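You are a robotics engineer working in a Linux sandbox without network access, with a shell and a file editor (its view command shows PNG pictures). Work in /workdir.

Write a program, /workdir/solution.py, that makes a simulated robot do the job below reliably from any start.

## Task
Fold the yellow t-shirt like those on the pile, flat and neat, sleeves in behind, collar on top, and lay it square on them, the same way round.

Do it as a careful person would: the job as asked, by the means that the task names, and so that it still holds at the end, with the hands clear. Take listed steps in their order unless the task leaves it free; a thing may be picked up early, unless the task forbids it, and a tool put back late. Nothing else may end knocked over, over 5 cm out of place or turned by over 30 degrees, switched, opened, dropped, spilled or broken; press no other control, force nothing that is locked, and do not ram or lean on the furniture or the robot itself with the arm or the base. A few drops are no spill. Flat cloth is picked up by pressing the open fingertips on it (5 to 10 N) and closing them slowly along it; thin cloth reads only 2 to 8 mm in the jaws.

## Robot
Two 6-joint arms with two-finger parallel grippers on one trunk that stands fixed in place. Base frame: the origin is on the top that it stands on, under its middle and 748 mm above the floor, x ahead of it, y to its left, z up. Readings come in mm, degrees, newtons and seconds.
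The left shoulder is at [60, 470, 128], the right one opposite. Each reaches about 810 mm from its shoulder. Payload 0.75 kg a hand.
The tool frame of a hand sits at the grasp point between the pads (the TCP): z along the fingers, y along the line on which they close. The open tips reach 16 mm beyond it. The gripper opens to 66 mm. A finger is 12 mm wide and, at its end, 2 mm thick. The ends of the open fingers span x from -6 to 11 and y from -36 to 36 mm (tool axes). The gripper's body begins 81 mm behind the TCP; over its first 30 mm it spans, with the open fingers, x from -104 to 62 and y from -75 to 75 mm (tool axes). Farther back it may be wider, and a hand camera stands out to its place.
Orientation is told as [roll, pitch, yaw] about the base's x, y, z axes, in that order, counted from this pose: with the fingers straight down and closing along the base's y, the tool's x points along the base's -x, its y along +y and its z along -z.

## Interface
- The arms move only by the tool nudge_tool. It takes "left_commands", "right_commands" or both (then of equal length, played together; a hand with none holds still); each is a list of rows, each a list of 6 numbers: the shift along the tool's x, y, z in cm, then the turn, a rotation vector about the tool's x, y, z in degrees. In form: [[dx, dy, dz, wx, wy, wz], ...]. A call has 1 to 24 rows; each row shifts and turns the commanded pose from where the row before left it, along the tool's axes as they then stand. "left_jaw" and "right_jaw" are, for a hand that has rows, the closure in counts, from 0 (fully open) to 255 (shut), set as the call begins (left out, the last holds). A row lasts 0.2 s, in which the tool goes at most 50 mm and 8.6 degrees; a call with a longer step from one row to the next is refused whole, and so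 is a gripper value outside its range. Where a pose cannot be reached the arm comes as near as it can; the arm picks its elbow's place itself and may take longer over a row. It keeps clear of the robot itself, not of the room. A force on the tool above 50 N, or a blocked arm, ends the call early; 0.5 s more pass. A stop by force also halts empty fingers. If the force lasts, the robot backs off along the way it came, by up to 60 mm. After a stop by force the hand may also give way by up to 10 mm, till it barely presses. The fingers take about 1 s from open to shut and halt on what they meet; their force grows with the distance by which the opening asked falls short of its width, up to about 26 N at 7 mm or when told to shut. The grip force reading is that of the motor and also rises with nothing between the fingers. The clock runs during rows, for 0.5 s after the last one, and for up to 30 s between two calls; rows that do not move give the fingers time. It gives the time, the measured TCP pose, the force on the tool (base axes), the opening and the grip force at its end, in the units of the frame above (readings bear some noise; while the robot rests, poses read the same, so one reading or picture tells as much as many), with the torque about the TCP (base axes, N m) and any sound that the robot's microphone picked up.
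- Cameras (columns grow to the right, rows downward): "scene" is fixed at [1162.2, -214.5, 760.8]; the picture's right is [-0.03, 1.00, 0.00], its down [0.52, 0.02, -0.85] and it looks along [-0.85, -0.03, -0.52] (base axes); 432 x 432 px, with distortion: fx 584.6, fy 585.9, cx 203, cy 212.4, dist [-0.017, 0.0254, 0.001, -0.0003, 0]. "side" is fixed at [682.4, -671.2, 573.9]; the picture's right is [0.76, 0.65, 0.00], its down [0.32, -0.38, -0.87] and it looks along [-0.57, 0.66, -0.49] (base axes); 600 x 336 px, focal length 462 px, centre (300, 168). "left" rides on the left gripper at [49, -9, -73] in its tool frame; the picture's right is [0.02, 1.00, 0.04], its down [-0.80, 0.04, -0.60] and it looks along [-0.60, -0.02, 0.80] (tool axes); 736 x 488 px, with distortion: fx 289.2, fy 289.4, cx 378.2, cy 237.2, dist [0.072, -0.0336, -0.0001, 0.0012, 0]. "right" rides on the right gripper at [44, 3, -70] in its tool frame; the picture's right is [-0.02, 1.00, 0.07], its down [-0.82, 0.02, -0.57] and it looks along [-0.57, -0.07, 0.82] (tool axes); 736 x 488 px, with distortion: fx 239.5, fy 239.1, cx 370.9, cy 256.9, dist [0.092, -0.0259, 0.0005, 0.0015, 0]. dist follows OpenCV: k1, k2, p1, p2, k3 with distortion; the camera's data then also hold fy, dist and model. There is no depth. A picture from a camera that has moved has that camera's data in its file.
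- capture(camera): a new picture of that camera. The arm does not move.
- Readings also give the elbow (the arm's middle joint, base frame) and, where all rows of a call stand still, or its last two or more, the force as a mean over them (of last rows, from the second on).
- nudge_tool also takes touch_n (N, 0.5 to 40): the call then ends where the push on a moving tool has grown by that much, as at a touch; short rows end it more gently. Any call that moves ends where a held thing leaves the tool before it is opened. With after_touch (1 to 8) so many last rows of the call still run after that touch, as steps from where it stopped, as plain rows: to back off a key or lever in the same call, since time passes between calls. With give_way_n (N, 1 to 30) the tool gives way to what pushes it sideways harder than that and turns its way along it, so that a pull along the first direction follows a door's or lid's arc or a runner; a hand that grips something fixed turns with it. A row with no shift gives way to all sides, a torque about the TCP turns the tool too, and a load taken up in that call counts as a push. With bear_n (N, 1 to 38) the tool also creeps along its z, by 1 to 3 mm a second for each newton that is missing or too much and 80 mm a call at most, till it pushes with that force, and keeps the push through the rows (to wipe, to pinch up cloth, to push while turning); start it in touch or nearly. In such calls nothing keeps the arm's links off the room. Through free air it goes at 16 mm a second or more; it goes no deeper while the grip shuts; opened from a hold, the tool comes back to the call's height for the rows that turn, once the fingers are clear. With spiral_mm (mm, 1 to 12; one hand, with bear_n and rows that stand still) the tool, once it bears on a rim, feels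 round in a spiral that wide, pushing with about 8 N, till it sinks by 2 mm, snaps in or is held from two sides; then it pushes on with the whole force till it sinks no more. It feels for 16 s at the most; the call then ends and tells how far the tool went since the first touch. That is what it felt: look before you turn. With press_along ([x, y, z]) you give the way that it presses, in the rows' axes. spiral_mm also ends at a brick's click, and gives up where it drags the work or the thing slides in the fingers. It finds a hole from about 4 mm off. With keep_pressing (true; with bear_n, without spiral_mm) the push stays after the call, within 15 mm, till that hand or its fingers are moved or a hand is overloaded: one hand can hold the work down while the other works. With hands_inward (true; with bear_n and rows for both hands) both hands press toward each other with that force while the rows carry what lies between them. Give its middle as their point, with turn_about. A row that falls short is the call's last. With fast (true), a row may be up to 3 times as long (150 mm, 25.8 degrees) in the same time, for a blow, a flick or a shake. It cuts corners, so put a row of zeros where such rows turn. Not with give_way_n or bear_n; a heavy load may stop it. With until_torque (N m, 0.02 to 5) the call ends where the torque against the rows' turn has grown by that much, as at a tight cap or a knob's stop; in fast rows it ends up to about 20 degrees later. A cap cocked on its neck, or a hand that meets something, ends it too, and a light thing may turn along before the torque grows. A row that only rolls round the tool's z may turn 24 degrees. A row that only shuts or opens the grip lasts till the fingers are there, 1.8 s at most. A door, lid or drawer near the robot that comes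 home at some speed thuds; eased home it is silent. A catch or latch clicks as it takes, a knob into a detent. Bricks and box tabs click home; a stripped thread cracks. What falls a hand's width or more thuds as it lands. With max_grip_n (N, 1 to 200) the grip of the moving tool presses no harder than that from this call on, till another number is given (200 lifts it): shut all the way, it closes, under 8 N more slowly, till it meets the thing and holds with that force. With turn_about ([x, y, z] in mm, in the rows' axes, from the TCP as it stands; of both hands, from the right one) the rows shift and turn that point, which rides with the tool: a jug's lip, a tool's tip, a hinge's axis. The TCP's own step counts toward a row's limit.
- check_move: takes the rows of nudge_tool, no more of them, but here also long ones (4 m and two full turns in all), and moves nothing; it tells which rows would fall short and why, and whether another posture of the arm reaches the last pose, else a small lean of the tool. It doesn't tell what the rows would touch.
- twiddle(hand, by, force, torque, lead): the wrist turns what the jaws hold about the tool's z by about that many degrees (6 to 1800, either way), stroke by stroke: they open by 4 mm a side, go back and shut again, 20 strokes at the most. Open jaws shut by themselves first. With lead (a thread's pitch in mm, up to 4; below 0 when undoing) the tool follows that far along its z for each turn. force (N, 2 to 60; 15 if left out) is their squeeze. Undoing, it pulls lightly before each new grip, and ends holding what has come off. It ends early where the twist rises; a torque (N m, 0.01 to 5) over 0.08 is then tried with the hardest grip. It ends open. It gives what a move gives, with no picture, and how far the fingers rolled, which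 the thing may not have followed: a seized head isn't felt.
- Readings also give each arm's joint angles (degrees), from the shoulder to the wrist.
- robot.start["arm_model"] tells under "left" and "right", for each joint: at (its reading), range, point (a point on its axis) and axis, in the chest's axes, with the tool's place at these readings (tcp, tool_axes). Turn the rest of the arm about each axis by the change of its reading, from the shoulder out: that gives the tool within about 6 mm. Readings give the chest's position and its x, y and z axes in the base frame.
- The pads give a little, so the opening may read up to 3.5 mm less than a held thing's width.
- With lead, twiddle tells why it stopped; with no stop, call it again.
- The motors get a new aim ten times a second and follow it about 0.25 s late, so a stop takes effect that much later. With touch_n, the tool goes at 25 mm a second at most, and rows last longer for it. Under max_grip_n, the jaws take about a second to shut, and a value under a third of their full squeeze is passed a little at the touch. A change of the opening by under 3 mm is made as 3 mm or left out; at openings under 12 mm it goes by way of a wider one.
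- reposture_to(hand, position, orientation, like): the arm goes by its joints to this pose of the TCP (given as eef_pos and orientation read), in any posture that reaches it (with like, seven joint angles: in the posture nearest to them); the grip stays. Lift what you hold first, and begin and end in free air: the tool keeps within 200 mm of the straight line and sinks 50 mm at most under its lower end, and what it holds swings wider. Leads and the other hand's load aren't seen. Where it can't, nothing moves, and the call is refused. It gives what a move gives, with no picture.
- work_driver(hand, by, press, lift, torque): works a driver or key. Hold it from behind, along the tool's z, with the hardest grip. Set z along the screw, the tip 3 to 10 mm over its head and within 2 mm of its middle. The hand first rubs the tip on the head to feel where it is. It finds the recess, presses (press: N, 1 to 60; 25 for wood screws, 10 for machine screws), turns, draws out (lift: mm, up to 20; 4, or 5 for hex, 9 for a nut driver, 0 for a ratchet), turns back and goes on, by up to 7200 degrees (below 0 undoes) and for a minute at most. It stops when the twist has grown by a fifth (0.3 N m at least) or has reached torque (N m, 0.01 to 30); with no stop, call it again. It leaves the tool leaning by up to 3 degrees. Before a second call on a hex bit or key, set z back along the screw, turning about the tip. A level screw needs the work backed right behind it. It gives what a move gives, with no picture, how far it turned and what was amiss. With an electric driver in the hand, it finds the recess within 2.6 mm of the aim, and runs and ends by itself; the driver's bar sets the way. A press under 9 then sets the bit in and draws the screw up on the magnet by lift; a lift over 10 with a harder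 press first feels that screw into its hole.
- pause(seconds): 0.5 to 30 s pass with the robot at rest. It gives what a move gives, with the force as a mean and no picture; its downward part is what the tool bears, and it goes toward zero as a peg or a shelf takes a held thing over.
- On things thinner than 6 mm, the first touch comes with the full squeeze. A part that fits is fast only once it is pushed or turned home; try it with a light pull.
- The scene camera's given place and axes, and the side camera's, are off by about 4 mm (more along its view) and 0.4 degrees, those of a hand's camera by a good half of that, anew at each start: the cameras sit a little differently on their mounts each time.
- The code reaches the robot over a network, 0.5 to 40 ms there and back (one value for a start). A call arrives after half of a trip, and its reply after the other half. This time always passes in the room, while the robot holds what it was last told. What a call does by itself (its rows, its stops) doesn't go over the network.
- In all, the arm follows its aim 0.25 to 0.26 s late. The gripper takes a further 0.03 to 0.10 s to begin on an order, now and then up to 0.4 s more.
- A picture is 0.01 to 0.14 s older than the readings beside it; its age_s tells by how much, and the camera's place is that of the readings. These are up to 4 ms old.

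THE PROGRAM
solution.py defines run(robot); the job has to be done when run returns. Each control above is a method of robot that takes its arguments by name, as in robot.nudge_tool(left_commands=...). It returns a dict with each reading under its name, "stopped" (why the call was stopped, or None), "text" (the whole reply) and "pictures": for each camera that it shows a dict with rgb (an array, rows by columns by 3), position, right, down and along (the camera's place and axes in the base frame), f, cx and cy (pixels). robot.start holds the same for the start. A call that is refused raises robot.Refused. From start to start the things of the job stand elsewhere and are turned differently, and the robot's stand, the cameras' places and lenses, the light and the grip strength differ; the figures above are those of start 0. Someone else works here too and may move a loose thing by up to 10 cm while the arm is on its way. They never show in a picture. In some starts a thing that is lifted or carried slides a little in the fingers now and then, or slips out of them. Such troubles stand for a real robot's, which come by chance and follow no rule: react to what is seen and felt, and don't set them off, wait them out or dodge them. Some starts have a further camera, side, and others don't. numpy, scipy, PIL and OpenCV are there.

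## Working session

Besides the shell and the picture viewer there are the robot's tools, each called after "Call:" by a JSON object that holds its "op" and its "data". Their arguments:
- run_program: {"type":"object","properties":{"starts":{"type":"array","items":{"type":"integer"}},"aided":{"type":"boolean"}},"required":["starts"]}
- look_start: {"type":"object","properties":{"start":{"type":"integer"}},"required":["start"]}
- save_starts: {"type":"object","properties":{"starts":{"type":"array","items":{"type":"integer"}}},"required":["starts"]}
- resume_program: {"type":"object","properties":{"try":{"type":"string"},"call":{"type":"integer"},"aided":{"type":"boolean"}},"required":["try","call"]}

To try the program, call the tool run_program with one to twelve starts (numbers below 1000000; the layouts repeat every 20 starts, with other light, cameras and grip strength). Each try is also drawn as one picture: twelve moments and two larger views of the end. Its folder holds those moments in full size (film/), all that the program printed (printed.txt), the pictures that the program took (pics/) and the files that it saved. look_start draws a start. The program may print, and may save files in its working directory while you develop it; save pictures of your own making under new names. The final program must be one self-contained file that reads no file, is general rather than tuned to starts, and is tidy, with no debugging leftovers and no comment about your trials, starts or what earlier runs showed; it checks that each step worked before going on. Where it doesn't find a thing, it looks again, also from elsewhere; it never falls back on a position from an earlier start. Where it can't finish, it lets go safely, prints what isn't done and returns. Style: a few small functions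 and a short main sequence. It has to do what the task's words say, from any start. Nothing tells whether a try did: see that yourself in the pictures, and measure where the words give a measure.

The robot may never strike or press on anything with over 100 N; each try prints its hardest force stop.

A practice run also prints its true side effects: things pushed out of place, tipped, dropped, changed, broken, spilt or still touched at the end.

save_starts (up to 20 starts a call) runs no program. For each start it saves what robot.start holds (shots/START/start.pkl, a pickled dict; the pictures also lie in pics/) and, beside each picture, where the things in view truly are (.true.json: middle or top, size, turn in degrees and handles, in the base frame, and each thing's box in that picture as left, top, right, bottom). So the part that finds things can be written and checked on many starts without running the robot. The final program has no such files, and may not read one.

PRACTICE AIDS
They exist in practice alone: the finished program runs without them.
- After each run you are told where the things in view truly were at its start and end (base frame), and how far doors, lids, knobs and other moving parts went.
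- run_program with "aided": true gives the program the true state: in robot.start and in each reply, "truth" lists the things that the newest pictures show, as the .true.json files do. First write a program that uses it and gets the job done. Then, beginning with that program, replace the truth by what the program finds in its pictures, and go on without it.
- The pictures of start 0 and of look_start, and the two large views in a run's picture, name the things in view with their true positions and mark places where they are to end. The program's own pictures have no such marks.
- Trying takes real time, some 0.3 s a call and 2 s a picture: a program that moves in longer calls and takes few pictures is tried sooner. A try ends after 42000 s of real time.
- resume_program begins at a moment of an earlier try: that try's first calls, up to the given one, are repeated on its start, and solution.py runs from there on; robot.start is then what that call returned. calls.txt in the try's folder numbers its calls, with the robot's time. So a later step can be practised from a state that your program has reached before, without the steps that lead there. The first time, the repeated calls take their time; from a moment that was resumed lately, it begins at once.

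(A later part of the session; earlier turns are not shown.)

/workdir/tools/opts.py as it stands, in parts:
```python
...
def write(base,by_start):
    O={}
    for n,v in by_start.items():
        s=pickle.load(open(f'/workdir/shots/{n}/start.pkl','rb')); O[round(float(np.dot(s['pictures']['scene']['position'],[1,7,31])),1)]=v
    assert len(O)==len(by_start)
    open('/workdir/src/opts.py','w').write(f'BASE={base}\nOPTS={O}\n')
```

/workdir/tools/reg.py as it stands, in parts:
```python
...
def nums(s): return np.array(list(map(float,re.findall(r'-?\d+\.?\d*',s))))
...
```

```bash
cd /workdir && cat src/head.py src/motion.py && cat build.sh && cat tools/wid2.py
```

```text
"""Fold a t-shirt with two arms and lay it on the pile of folded ones.

The shirt stays face up. Both hands pinch it on a fold line and lay it down so that the part beyond
the line ends up underneath: one side, then the other, then the lower half, which is done on the pile.
Places on the table are complex numbers (x + iy, mm); in the shirt's own frame the real part runs from
the middle of the hem to the collar and the imaginary part to the left.
"""
import re
from typing import NamedTuple

import cv2
import numpy as np
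from scipy import ndimage
from scipy.spatial import ConvexHull, cKDTree
from scipy.spatial.transform import Rotation

# ---------------------------------------------------------------- geometry and arms

HANDS = ("left", "right")
SHOULDER = {"left": np.array([60.0, 470.0, 128.0]), "right": np.array([60.0, -470.0, 128.0])}
UPPER_ARM, FOREARM, HAND, ELBOW_SET = 305.9, 300.0, 199.7, 11.3
TIP = np.array([2.5, 0.0, 16.0])
HAND_BALLS = np.array([[0, 0, -55, 25], [45, 0, -85, 22], [-78, 0, -102, 40], [0, 52, -100, 32],
                       [0, -52, -100, 32], [0, 0, -145, 42], [0, 0, -200, 42]], float)
JOINT_RANGE = np.array([[-172, -100, 16, -172, -100, -172], [172, 69, 175, 172, 124, 172]])
LEANS = (np.arange(-45, 46, 7.5), np.arange(-45, 76, 7.5), np.arange(-75, 76, 7.5))


class Setback(Exception):
    """A step did not work."""


class Frame(NamedTuple):
    origin: complex
    angle: float

    def at(self, local):
        return self.origin + spin(self.angle) * local

    def local(self, spot):
        return (spot - self.origin) / spin(self.angle)


def spin(degrees):
    return np.exp(1j * np.radians(degrees))


def wrap(degrees):
    return (degrees + 180) % 360 - 180


def xyz(spot, z=0.0):
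    return np.stack(np.broadcast_arrays(np.real(spot), np.imag(spot), z), -1)


def combinations(*ranges):
    return [axis.ravel() for axis in np.meshgrid(*ranges, indexing="ij")]


def stacked(poses):
    return map(np.array, zip(*poses))


def about(axis, degrees):
    """Rotation matrices about a base axis (0, 1, 2) for an array of angles."""
    a = np.radians(np.asarray(degrees, float))
    i, j = (axis + 1) % 3, (axis + 2) % 3
    m = np.zeros(a.shape + (3, 3))
    m[..., axis, axis] = 1
    m[..., i, i] = m[..., j, j] = np.cos(a)
    m[..., j, i], m[..., i, j] = np.sin(a), -np.sin(a)
    return m


def attitude(yaw, tilt=0.0, roll=0.0):
    """Tool axes for a pinched ridge along yaw; the fingers point along it by tilt, to its left by roll."""
    return about(2, yaw) @ about(0, roll) @ about(1, 180 - np.asarray(tilt, float))


def forward(hand, q):
    """Fingertip position and tool axes for six joint angles."""
    waist = about(2, q[0])
    forearm = waist @ about(1, q[1] + q[2])
    axes = forearm @ about(2, q[3]) @ about(1, q[4]) @ about(2, q[5])
    wrist = SHOULDER[hand] + UPPER_ARM * (waist @ about(1, q[1] + ELBOW_SET))[:, 2] + FOREARM * forearm[:, 2]
    return wrist + axes @ (TIP + [0, 0, HAND]), axes


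def inverse(hand, tip, axes):
    """Joint angles, elbow and shoulder-to-wrist distance for fingertip poses."""
    w = tip - axes @ (TIP + [0, 0, HAND]) - SHOULDER[hand]
    span = np.linalg.norm(w, axis=-1)
    waist = np.degrees(np.arctan2(w[..., 1], w[..., 0]))
    line = np.degrees(np.arccos(w[..., 2] / span))

    def corner(near, far):
        return np.degrees(np.arccos(np.clip((near ** 2 + span ** 2 - far ** 2) / (2 * near * span), -1, 1)))

    upper, fore = line - corner(UPPER_ARM, FOREARM), line + corner(FOREARM, UPPER_ARM)
    m = np.swapaxes(about(2, waist) @ about(1, fore), -1, -2) @ axes
    wrist = np.degrees([np.arctan2(m[..., 1, 2], m[..., 0, 2]), np.arccos(np.clip(m[..., 2, 2], -1, 1)),
                        np.arctan2(m[..., 2, 1], -m[..., 2, 0])])
    elbow = SHOULDER[hand] + UPPER_ARM * (about(2, waist) @ about(1, upper))[..., 2]
    return np.stack([waist, upper - ELBOW_SET, fore - upper + ELBOW_SET, *wrist], -1), elbow, span


def arm_balls(hand, tip, axes, elbow=None):
    """Centres and radii of balls that cover the hand and the forearm."""
    elbow = inverse(hand, tip, axes)[1] if elbow is None else elbow
    balls = np.asarray(tip)[..., None, :] + (HAND_BALLS[:, :3] - TIP) @ np.swapaxes(axes, -1, -2)
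    wrist = balls[..., -1:, :]
    forearm = wrist + np.linspace(0.2, 1, 5)[:, None] * (elbow[..., None, :] - wrist)
    return np.concatenate([balls, forearm], -2), np.r_[HAND_BALLS[:, 3], 40, 36, 32, 40, 48]


def clash(first, second):
    """By how much two arms' balls come too near to each other."""
    gaps = np.linalg.norm(first[0][..., None, :] - second[0][..., None, :, :], axis=-1) - first[1][:, None] - second[1]
    return np.maximum(12 - gaps.min((-1, -2)), 0)


def strain(hand, tip, axes, floor, other=None):
    """By how much (mm or degrees) poses pass the arm's limits or come too near to anything; 0 is fine."""
    q, elbow, span = inverse(hand, tip, axes)
    balls, radii = arm_balls(hand, tip, axes, elbow)
    spots, bottom = balls[..., 0] + 1j * balls[..., 1], balls[..., 2] - radii
    mast = abs(spots) - radii - np.interp(bottom, [50, 70, 140], [58, 40, 25])
    own_base = abs(spots[..., :7] - complex(*SHOULDER[hand][:2])) - radii[:7] - 95
    over = [span - 600, q[..., 1] - 67, -70 - q[..., 1], q[..., 2] - 172, abs(q[..., 3]) - 115,
            12 - q[..., 4], q[..., 4] - 119, abs(q[..., 5]) - 165,
            (floor(spots) + 10 - bottom).max(-1), 8 - mast.min(-1), -own_base.min(-1)]
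    return np.maximum(over, 0).sum(0) + (0 if other is None else clash((balls, radii), other))


def lean_along(hand, tips, yaws, wishes, weights, floor, others):
    """Tool axes along a path: the smoothest (twist, tilt, roll) that keep near the wishes and within reach."""
    grid = np.stack(np.meshgrid(*LEANS, indexing="ij"), -1)
    turned = attitude(*np.moveaxis(grid, -1, 0))
    totals, wrist = [], None
    for tip, yaw, wish, weight, other in zip(tips, yaws, wishes, weights, others):
        cost = ((grid - wish) ** 2 * weight).sum(-1) + 3000 * strain(hand, tip, about(2, yaw) @ turned, floor, other)
        wrists = inverse(hand, tip, about(2, yaw) @ turned)[0][..., 5]
        if totals:
            before = totals[-1]
            for axis, values in enumerate(LEANS):
                jump = 4 * (values[:, None] - values) ** 2
                before = np.moveaxis((np.moveaxis(before, axis, -1)[..., None, :] + jump).min(-1), -1, axis)
            cost += before + 1e6 * (abs(wrists - wrist) > 120)
        totals.append(cost)
        wrist = wrists.flat[cost.argmin()]
    grid, leans = grid.reshape(-1, 3), []
    for total in totals[::-1]:
        jump = 4 * ((grid - leans[-1]) ** 2).sum(-1) if leans else 0
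        leans.append(grid[np.argmin(total.ravel() + jump)])
    twist, tilt, roll = np.transpose(leans[::-1])
    dbg(hand, 'leans', [tuple(int(x) for x in l) for l in leans[::3][::-1]], 'strain', strain(hand, tips, attitude(yaws + twist, tilt, roll), floor).max().round()) #DBG
    return attitude(yaws + twist, tilt, roll)


def softness(hand, spot):
    """By how many mm a newton lifts the hand at that spot."""
    return 1 / (0.5 + 2e5 / abs(spot - complex(*SHOULDER[hand][:2])) ** 2)


def in_steps(paths, step):
    """The paths from their first poses on, cut into equally many steps that are short enough for a row."""
    poses = {hand: [] for hand in paths}
    for legs in zip(*(zip(path, path[1:]) for path in paths.values())):
        turns = [Rotation.from_matrix(b[1] @ a[1].T).as_rotvec() for a, b in legs]
        count = int(0.999 + max(1, *(np.linalg.norm(b[0] - a[0]) / step for a, b in legs),
                                *(np.degrees(np.linalg.norm(turn)) / 8.4 for turn in turns)))
        for hand, (a, b), turn in zip(paths, legs, turns):
            poses[hand] += [(a[0] + share * (b[0] - a[0]), Rotation.from_rotvec(share * turn).as_matrix() @ a[1])
                            for share in np.arange(1, count + 1) / count]
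    return poses


PARKED = {"left": (np.array([330.0, 430.0, 280.0]), attitude(0)), "right": (np.array([330.0, -520.0, 280.0]), attitude(0))}


class Arms:
    """Both arms, moved by absolute fingertip poses that are corrected for the joints' errors."""

    def __init__(self, robot, floor):
        self.robot, self.floor = robot, floor
        self.errors = {hand: np.zeros(12) for hand in HANDS}
        self.readings = dict(robot.pause(seconds=0.5))
        self.sent = {hand: self.reading(hand) for hand in HANDS}
        self.jolt = None

    def reading(self, hand):
        axes = Rotation.from_euler("xyz", self.readings[hand + "_orientation"], degrees=True).as_matrix() @ attitude(0)
        return np.array(self.readings[hand + "_eef_pos"]) + axes @ TIP, axes

    def shifted(self, hand, pose, sign):
        """The true pose for one that the motors read (sign 1), or the reverse (-1), kept within the joints' range."""
        return forward(hand, np.clip(inverse(hand, *pose)[0] + sign * self.errors[hand][:6], *JOINT_RANGE))

    def tip(self, hand):
        return self.shifted(hand, self.reading(hand), 1)[0]

    def aim(self, hand, rise=0.0):
        tip, axes = self.shifted(hand, self.sent[hand], 1)
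        return tip + [0, 0, rise], axes

    def follow(self, paths, step=45.0, opening=None):
        """Pass through the poses, all hands in step."""
        paths = {hand: [self.shifted(hand, pose, -1) for pose in path] for hand, path in paths.items()}
        for _ in range(9):
            paths = in_steps({hand: [self.sent[hand], *path] for hand, path in paths.items()}, step)
            done = self.nudge({hand: path[:24] for hand, path in paths.items()}, opening)
            paths = {hand: path[done:] for hand, path in paths.items()}
            if not any(paths.values()):
                return
        raise Setback("an arm could not follow its path")

    def nudge(self, poses, opening):
        """Send one call and return how many of its rows ran.

        After a stop by force the next call feels its way on slowly, and gives up if it meets anything.
        """
        args = {"touch_n": 22} if self.jolt else {}
        for hand, path in poses.items():
            args[hand + "_commands"] = [
                [*(r0.T @ (p1 - r1 @ TIP - p0 + r0 @ TIP) / 10).tolist(),
                 *Rotation.from_matrix(r0.T @ r1).as_rotvec(degrees=True).tolist()]
                for (p0, r0), (p1, r1) in zip([self.sent[hand], *path], path)]
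            if opening is not None:
                args[hand + "_jaw"] = int(round(255 * (1 - opening / 66)))
        self.readings.update(self.robot.nudge_tool(**args))
        shortfalls = re.findall(r"(left|right) hand out of reach.*?row (\d+).*?short by ([\d.]+) mm", self.readings["text"])
        rows = min([*map(len, poses.values()), *(int(row) for _, row, _ in shortfalls)])
        self.sent.update({hand: path[rows - 1] for hand, path in poses.items()})
        log_move(self, poses) #DBG
        self.jolt = not self.jolt and re.search(r"row (\d+).*passed its limit", self.readings["stopped"] or "")
        if self.readings["stopped"] or any(self.lag(hand) > 40 for hand in poses):
            self.sent.update({hand: self.reading(hand) for hand in poses})
            if self.jolt:
                return max(0, int(self.jolt[1]) - 3)
            raise Setback(self.readings["stopped"] or "an arm did not get where it was sent")
        self.sent.update({hand: self.reading(hand) for hand, _, short in shortfalls if float(short) > 5})
        return rows

    def set_fingers(self, hands, opening):
        self.nudge({hand: [self.sent[hand]] * 9 for hand in hands}, opening)

    def width(self, hand):
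        return self.readings[hand + "_grip_width"]

    def lag(self, hand):
        return np.linalg.norm(self.reading(hand)[0] - self.sent[hand][0])

    def against_sag(self, hand, path):
        """The path, shifted to make up for what the hand now lacks, less and less toward its end."""
        lack = self.sent[hand][0] - self.reading(hand)[0] + [0, 0, 5 * softness(hand, complex(*path[0][0][:2]))]
        return [(tip + share * lack, axes) for (tip, axes), share in zip(path, 1 - np.linspace(0, 1, len(path)) ** 2)]

    def raised(self, hand, pose):
        """Joint angles for the pose, lifted clear of what lies on the table as far as the arm allows."""
        tips = pose[0] + np.linspace(0, 1, 8)[:, None] * [0, 0, max(0, 160 - pose[0][2])]
        return inverse(hand, tips[np.argmin(30 * strain(hand, tips, pose[1], self.floor) - tips[:, 2])], pose[1])[0]

    def route(self, hand, goal, aside):
        """Poses up, across and down to the goal; aside, the hand turns while the arm is swung outward."""
        first, last = self.raised(hand, self.aim(hand)), self.raised(hand, goal)
        joints = np.linspace(first, last, 4)
        if aside:
            joints[1:3] = first, last
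            joints[1:3, 0] = -25 * np.sign(SHOULDER[hand][1])
        joints = [first, *(q for a, b in zip(joints, joints[1:]) for q in np.linspace(a, b, 4)[1:])]
        return [forward(hand, q) for q in joints] + [goal]

    def travel(self, goals):
        """Move the empty, open hands to their goals; a hand with none is parked."""
        goals, options = {**PARKED, **goals}, []
        for aside in ((0, 0), (0, 1), (1, 0), (1, 1)):
            paths = {hand: self.route(hand, goals[hand], way) for hand, way in zip(HANDS, aside)}
            risk = sum(strain(hand, *stacked(path[1:-2]), self.floor).sum() for hand, path in paths.items())
            for waits in ((0, 0), (0, 10), (10, 0)):
                timed = {hand: [self.aim(hand)] * wait + path + path[-1:] * (max(waits) - wait)
                         for (hand, path), wait in zip(paths.items(), waits)}
                (balls, radii), right = (arm_balls(hand, *stacked(path)) for hand, path in timed.items())
                options.append((risk + 3 * clash((balls, radii + 15), right).max() + 8 * sum(aside) + sum(waits), timed))
        dbg('travel', [round(o[0]) for o in options]) if options[0][0] > 8 else 0 #DBG
        self.follow(min(options, key=lambda option: option[0])[1], opening=66)


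#!/bin/sh
cd /workdir
if [ "$1" = final ]; then cat src/head.py src/motion.py src/vision.py src/shapes.py src/task.py | grep -v '#DBG' > solution.py
else cat src/head.py src/motion.py src/vision.py src/shapes.py src/task.py src/dbg.py src/opts.py > solution.py; fi
python3 -c "import solution" && wc -l solution.py
import sys; sys.path.insert(0,'tools')
from reg import *
def collect(runs):
  R=[]
  for r in load(runs):
    L=open(f"/workdir/runs/{r['run']}_start{r['n']}/log.txt").read().split('\n')
    e=nums([l for l in L if l.startswith('edges 1')][-1]); il=[i for i,l in enumerate(L) if l.startswith('line')]
    if len(e)<6 or abs(r['top'])>40 or len(il)!=2: continue
    r.update(l0=e[3],l1=e[4],l2=e[5],pr=e[2],FW=r['FL']+r['FR'])
    for tag,i0,s in (('A',il[0],1),('B',il[1],-1)):
        ln=nums(L[i0]); r[tag+'0'],r[tag+'2']=abs(ln[1]),abs(ln[3]); it=min(i for i in range(i0,len(L)) if L[i].startswith('   T'))
        g=re.findall(r'\((-?\d+),(-?\d+)\) (\S+) (\S+?)\]',[l for l in L[i0:it] if l.startswith('close')][0]); g=np.array(g,float); spots=g[:,0]+1j*g[:,1]
        u=(spots[1]-spots[0])/abs(spots[1]-spots[0]); out=1j*u*s
        for k,h in enumerate('lr'):
            P=[re.search(h+r' \[([^\]]*)\] e \[([^\]]*)\] \d+ Fz (\S+) w (\S+)',l) for l in L[i0:it]]; P=[(nums(m[1]),nums(m[2]),float(m[3]),float(m[4])) for m in P if m]
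            pin=[p for p in P if p[3]<15 and p[0][2]<10 and abs(complex(*p[0][:2])-spots[k])<2]
            r[tag+h+'n']=len(pin); p=pin[-1]; r[tag+h+'e']=(complex(*p[1][:2])/out).real; r[tag+h+'w']=p[3]; r[tag+h+'F']=p[2]
            r[tag+h+'tw']=(g[k,2]-np.angle(u,deg=True)+90)%180-90; r[tag+h+'ti']=g[k,3]
            q=P[-1]; r[tag+h+'le']=(complex(*q[1][:2])/out).real; r[tag+h+'lz']=q[0][2]+q[1][2]-p[0][2]-p[1][2]; r[tag+h+'lw']=q[3]
        r[tag+'x'],r[tag+'y'],r[tag+'ang']=spots[1].real,spots[1].imag,np.angle(u,deg=True)
        if s<0:
            c=nums(L[it])[:15].reshape(5,3); q=c[:,0]+1j*c[:,1]; r['neckB']=((spots[1]-q[4])/out).real; r['ovl']=-((q[2]-q[3])/out).real
            f=nums([l for l in L[i0:it] if l.startswith('felt')][0]); r['fl'],r['fr']=f
    R.append(r)
  return R
def step(R,y,feats,X=()):
    X=list(X); s=fit(R,y,X,False); print('--',y,'sd %.1f'%s)
    while True:
        t,k=min((fit(R,y,X+[k],False),k) for k in feats if k not in X)
        if t>s*0.97: break
        s=t; X.append(k)
    fit(R,y,X)
if __name__=='__main__':
  R=collect(sys.argv[1:]); print(len(R))
  for r in R:
    if r['run']==sys.argv[-1]: print(r['n'],{k:round(float(r[k])) for k in 'l0 l1 l2 B2 Bre Brle Brlz Brw Brn neckB ovl shw midw hemw'.split()})
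  FA=[k for k in R[0] if k[0]=='A']; FB=[k for k in R[0] if k[0]=='B']+'l0 l1 l2 pr fl fr'.split()
  step(R,'l2',FA); step(R,'l0',FA); step(R,'shw',FB,['l2','B2']); step(R,'shw',FB+['neckB','ovl'],['l2','B2']); step(R,'midw',FB,['l1','B2'])
```

```bash
cd /workdir && python3 - <<'E'
s=open('tools/wid2.py').read()
s=s.replace("f=nums([l for l in L[i0:it] if l.startswith('felt')][0]); r['fl'],r['fr']=f","f=[l for l in L[i0:it] if l.startswith('felt')]; r['fl'],r['fr']=nums(f[0]) if f else (3,3)")
open('tools/wid2.py','w').write(s)
E
ls runs | sed 's/_start.*//' | sort | uniq -c | tail -32; cat tools/reg.py | head -60; timeout 500 python3 tools/wid2.py 033 034 035 036 055 2>&1 | tail -60
```

```text
      9 023
     12 024
     12 026
     12 027
      1 028
      1 029
      1 030
     12 031
     12 032
     12 033
     11 034
     12 035
     12 036
     12 037
      1 038
      1 039
      1 040
      1 041
      1 042
      1 043
      1 044
      1 045
     12 046
     12 047
      1 048
      1 049
      1 050
      1 051
      1 052
      1 053
      1 054
     10 055
import sys,glob,re,cv2,numpy as np
from scipy import ndimage
np.set_printoptions(precision=2,suppress=True,linewidth=200)
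def nums(s): return np.array(list(map(float,re.findall(r'-?\d+\.?\d*',s))))
def hands(l): return [(nums(a),nums(b)) for a,b in re.findall(r'[lr] \[([^\]]*)\] e \[([^\]]*)\]',l)]
def mask(f,c):
    b,g,r=cv2.split(cv2.GaussianBlur(cv2.imread(f).astype(np.float32),(0,0),1)+6); y=np.log(g/b)
    m=ndimage.binary_fill_holes(y>0.45*np.percentile(y,90)); lb,_=ndimage.label(m); return lb==lb[c]
BAD=[]
def load(runs):
  R=[]
  for run in runs:
    for d in sorted(glob.glob(f'/workdir/runs/{run}_*')):
      try:
        L=open(d+'/log.txt').read().split('\n'); E=[l for l in L if l.startswith('END')]
        n=int(d.split('start')[1]); Ts=[i for i,l in enumerate(L) if l.startswith('   T')]; it=Ts[-2]; c=nums(L[it])[:15].reshape(5,3)
        (l,el),(r,er)=hands(L[it-1]); u=(r-l)/np.linalg.norm(r-l); H=(c-(l+r)/2)@u; w=np.cross(u,[0,0,1])
        (l2,el2),(r2,er2)=hands(L[Ts[-1]-1])
        i0=max(i for i,x in enumerate(L) if x.startswith('close')); ip=max(i for i in range(i0,it) if re.search(r'w \d\.\d',L[i]) and len(hands(L[i]))==2 and hands(L[i])[0][0][2]<30)
        (pl,epl),(pr,epr)=hands(L[ip]); pu=(pr-pl)*[1,1,0]; pu/=np.linalg.norm(pu); pw=np.cross(pu,[0,0,1])
        e=nums(E[-1]); ed=nums([x for x in L if x.startswith('edges')][-1]); land=nums([x for x in L if x.startswith('landing')][-1]); st=nums([x for x in L if x.startswith('strip')][-1])
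        C=e[2:10].reshape(4,2); e[2:10]=np.ravel([C[np.argmax(C@q)] for q in ((1,-1),(1,1),(-1,1),(-1,-1))])
        pile=nums([x for x in L if x.startswith('pile')][-1])
        m=mask(sorted(glob.glob(d+'/plan*shirt.png'))[-1],(300,270)); A=np.arange(20,356,5)
        S=np.array([[270-np.flatnonzero(m[440-a])[0],np.flatnonzero(m[440-a])[-1]-269] for a in A]); mid=(S[:,0]-S[:,1])/2
        up=np.polyfit(A[A>=200],mid[A>=200],1)[0]*170; lo=-np.polyfit(A[A<=200],mid[A<=200],1)[0]*170
        em=mask(d+'/end_top.png',(200,200)); F=np.array([[135-np.flatnonzero(em[2*(440-a)])[0]/2,np.flatnonzero(em[2*(440-a)])[-1]/2-134.5] for a in range(225,366,5)])
        R.append(dict(run=run,n=n,top=(e[3]+e[5])/2,low=(e[7]+e[9])/2,L=max(e[5],e[7]),Rr=-min(e[3],e[9]),hl=e[11],hr=e[13],hgl=H[0],hgr=H[1],wt=e[5]-e[3],wl=e[7]-e[9],pwl=float(re.findall(r"w (\S+)",L[it-1])[0]),pwr=float(re.findall(r"w (\S+)",L[it-1])[1]),neck=e[19],hem=(e[11]+e[13])/2,hangneck=H[4],hanghem=H[:2].mean(),perr=e[23],
          dalong=(epr-epl)@pw,pdu=(epr+epl)@pu/2,dz=er[2]-el[2],du=(er+el)@u/2,dw=(er-el)@w,dz2=er2[2]-el2[2],du2=(er2+el2)@u/2,dw2=(er2-el2)@w,lean=land[1],short=land[3],outw=land[4],prnt=ed[2],up=up,lo=lo,
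          turn=(np.degrees(np.arctan2(u[1],u[0])-np.arctan2(pu[1],pu[0]))+180)%360-180,px=pile[3],py=pile[4],pang=pile[2]%360,gap=np.linalg.norm(r-l),sang=st[3],
          shw=S[A>=300].sum(1).max(),hemw=S[A<=80].sum(1).max(),midw=S[A==200].sum(),FL=F[:,0].max(),FR=F[:,1].max()))
      except Exception as x: import traceback; BAD.append((d[-12:],traceback.extract_tb(x.__traceback__)[0].lineno))
  return R
def fit(R,y,X,show=True):
    runs=sorted({r['run'] for r in R}); A=np.array([[r[k] for k in X]+[r['run']==q for q in runs] for r in R],float); Y=np.array([r[y] for r in R])
    c=np.linalg.lstsq(A,Y,rcond=None)[0]; res=Y-A@c; s=np.sqrt((res**2).sum()/(len(Y)-A.shape[1]))
    if show: print(y,'sd %.1f'%s,{k:'%.2f±%.2f'%(v,e) for k,v,e in zip(X,c,s*np.sqrt(np.diag(np.linalg.pinv(A.T@A))))},c[len(X):].round())
    return s
if __name__=='__main__':
  R=[r for r in load(sys.argv[1:]) if abs(r['top'])<40 and abs(r['hem'])<50]; print(len(R))
  feats='dalong pdu dz du dw dz2 du2 dw2 lean short outw prnt up lo turn px py pang gap sang'.split()
  for r in R: r['top0']=r['top']-r['perr']; r['low0']=r['low']-r['perr']; r['hem0']=r['hem']-r['perr']; r['neck0']=r['neck']-r['perr']
  for y in 'top top0 low low0 neck0 hem0 hangneck hanghem perr L Rr'.split():
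    X=[]; s=fit(R,y,X,False); print('--',y,'sd %.1f'%s)
    while True:
        t,k=min((fit(R,y,X+[k],False),k) for k in feats+['shw','hemw']*(y[0]=='F') if k not in X)
        if t>s*0.965: break
        s=t; X.append(k)
    fit(R,y,X)
  print({k:'%.1f±%.1f'%(np.mean([r[k] for r in R]),np.std([r[k] for r in R])) for k in feats})
34
1102 {'l0': 68, 'l1': 72, 'l2': 78, 'B2': 83, 'Bre': -5, 'Brle': -5, 'Brlz': 16, 'Brw': 4, 'Brn': 1, 'neckB': 53, 'ovl': 6, 'shw': 148, 'midw': 139, 'hemw': 147}
1110 {'l0': 52, 'l1': 68, 'l2': 86, 'B2': 86, 'Bre': -4, 'Brle': -5, 'Brlz': 14, 'Brw': 4, 'Brn': 1, 'neckB': 61, 'ovl': -21, 'shw': 151, 'midw': 140, 'hemw': 139}
1213 {'l0': 66, 'l1': 66, 'l2': 72, 'B2': 92, 'Bre': -4, 'Brle': -3, 'Brlz': 15, 'Brw': 4, 'Brn': 1, 'neckB': 79, 'ovl': 107, 'shw': 163, 'midw': 146, 'hemw': 153}
1216 {'l0': 76, 'l1': 74, 'l2': 78, 'B2': 86, 'Bre': -5, 'Brle': -5, 'Brlz': 14, 'Brw': 4, 'Brn': 1, 'neckB': 63, 'ovl': 94, 'shw': 156, 'midw': 151, 'hemw': 169}
1219 {'l0': 62, 'l1': 66, 'l2': 72, 'B2': 90, 'Bre': -3, 'Brle': -4, 'Brlz': 15, 'Brw': 6, 'Brn': 1, 'neckB': 61, 'ovl': 94, 'shw': 157, 'midw': 149, 'hemw': 145}
1221 {'l0': 72, 'l1': 70, 'l2': 78, 'B2': 91, 'Bre': -3, 'Brle': -5, 'Brlz': 14, 'Brw': 6, 'Brn': 1, 'neckB': 74, 'ovl': 110, 'shw': 159, 'midw': 151, 'hemw': 157}
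1304 {'l0': 70, 'l1': 70, 'l2': 74, 'B2': 88, 'Bre': -3, 'Brle': -4, 'Brlz': 14, 'Brw': 5, 'Brn': 1, 'neckB': 67, 'ovl': 108, 'shw': 161, 'midw': 147, 'hemw': 145}
1305 {'l0': 70, 'l1': 68, 'l2': 72, 'B2': 88, 'Bre': -3, 'Brle': -4, 'Brlz': 14, 'Brw': 4, 'Brn': 1, 'neckB': 58, 'ovl': 67, 'shw': 155, 'midw': 151, 'hemw': 159}
1312 {'l0': 64, 'l1': 64, 'l2': 62, 'B2': 93, 'Bre': -5, 'Brle': -8, 'Brlz': 16, 'Brw': 4, 'Brn': 1, 'neckB': 78, 'ovl': 38, 'shw': 147, 'midw': 143, 'hemw': 150}
1317 {'l0': 54, 'l1': 68, 'l2': 82, 'B2': 86, 'Bre': 0, 'Brle': -5, 'Brlz': 15, 'Brw': 4, 'Brn': 1, 'neckB': 74, 'ovl': 78, 'shw': 174, 'midw': 157, 'hemw': 140}
-- l2 sd 4.9
l2 sd 3.9 {'Ax': '-0.05±0.01', 'A0': '-1.22±0.40', 'Arle': '1.29±0.54', 'Altw': '-0.11±0.05'} [198. 191. 187.]
-- l0 sd 6.3
l0 sd 5.8 {'Allz': '0.68±0.27', 'Ale': '1.22±0.67'} [67. 66. 63.]
-- shw sd 5.6
shw sd 3.2 {'l2': '0.20±0.16', 'B2': '1.54±0.33', 'Bre': '3.71±0.56', 'fr': '-1.94±0.59', 'l1': '0.77±0.28', 'Bx': '-0.05±0.02'} [-17. -21. -17.]
-- shw sd 5.6
shw sd 3.2 {'l2': '0.20±0.16', 'B2': '1.54±0.33', 'Bre': '3.71±0.56', 'fr': '-1.94±0.59', 'l1': '0.77±0.28', 'Bx': '-0.05±0.02'} [-17. -21. -17.]
-- midw sd 5.4
midw sd 2.7 {'l1': '1.21±0.23', 'B2': '1.16±0.27', 'Bre': '2.63±0.48', 'fr': '-0.28±0.60', 'Bllw': '-6.04±1.13', 'BlF': '-1.30±0.33', 'Brw': '1.30±0.43', 'fl': '-1.36±0.47'} [5. 6. 5.]
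```

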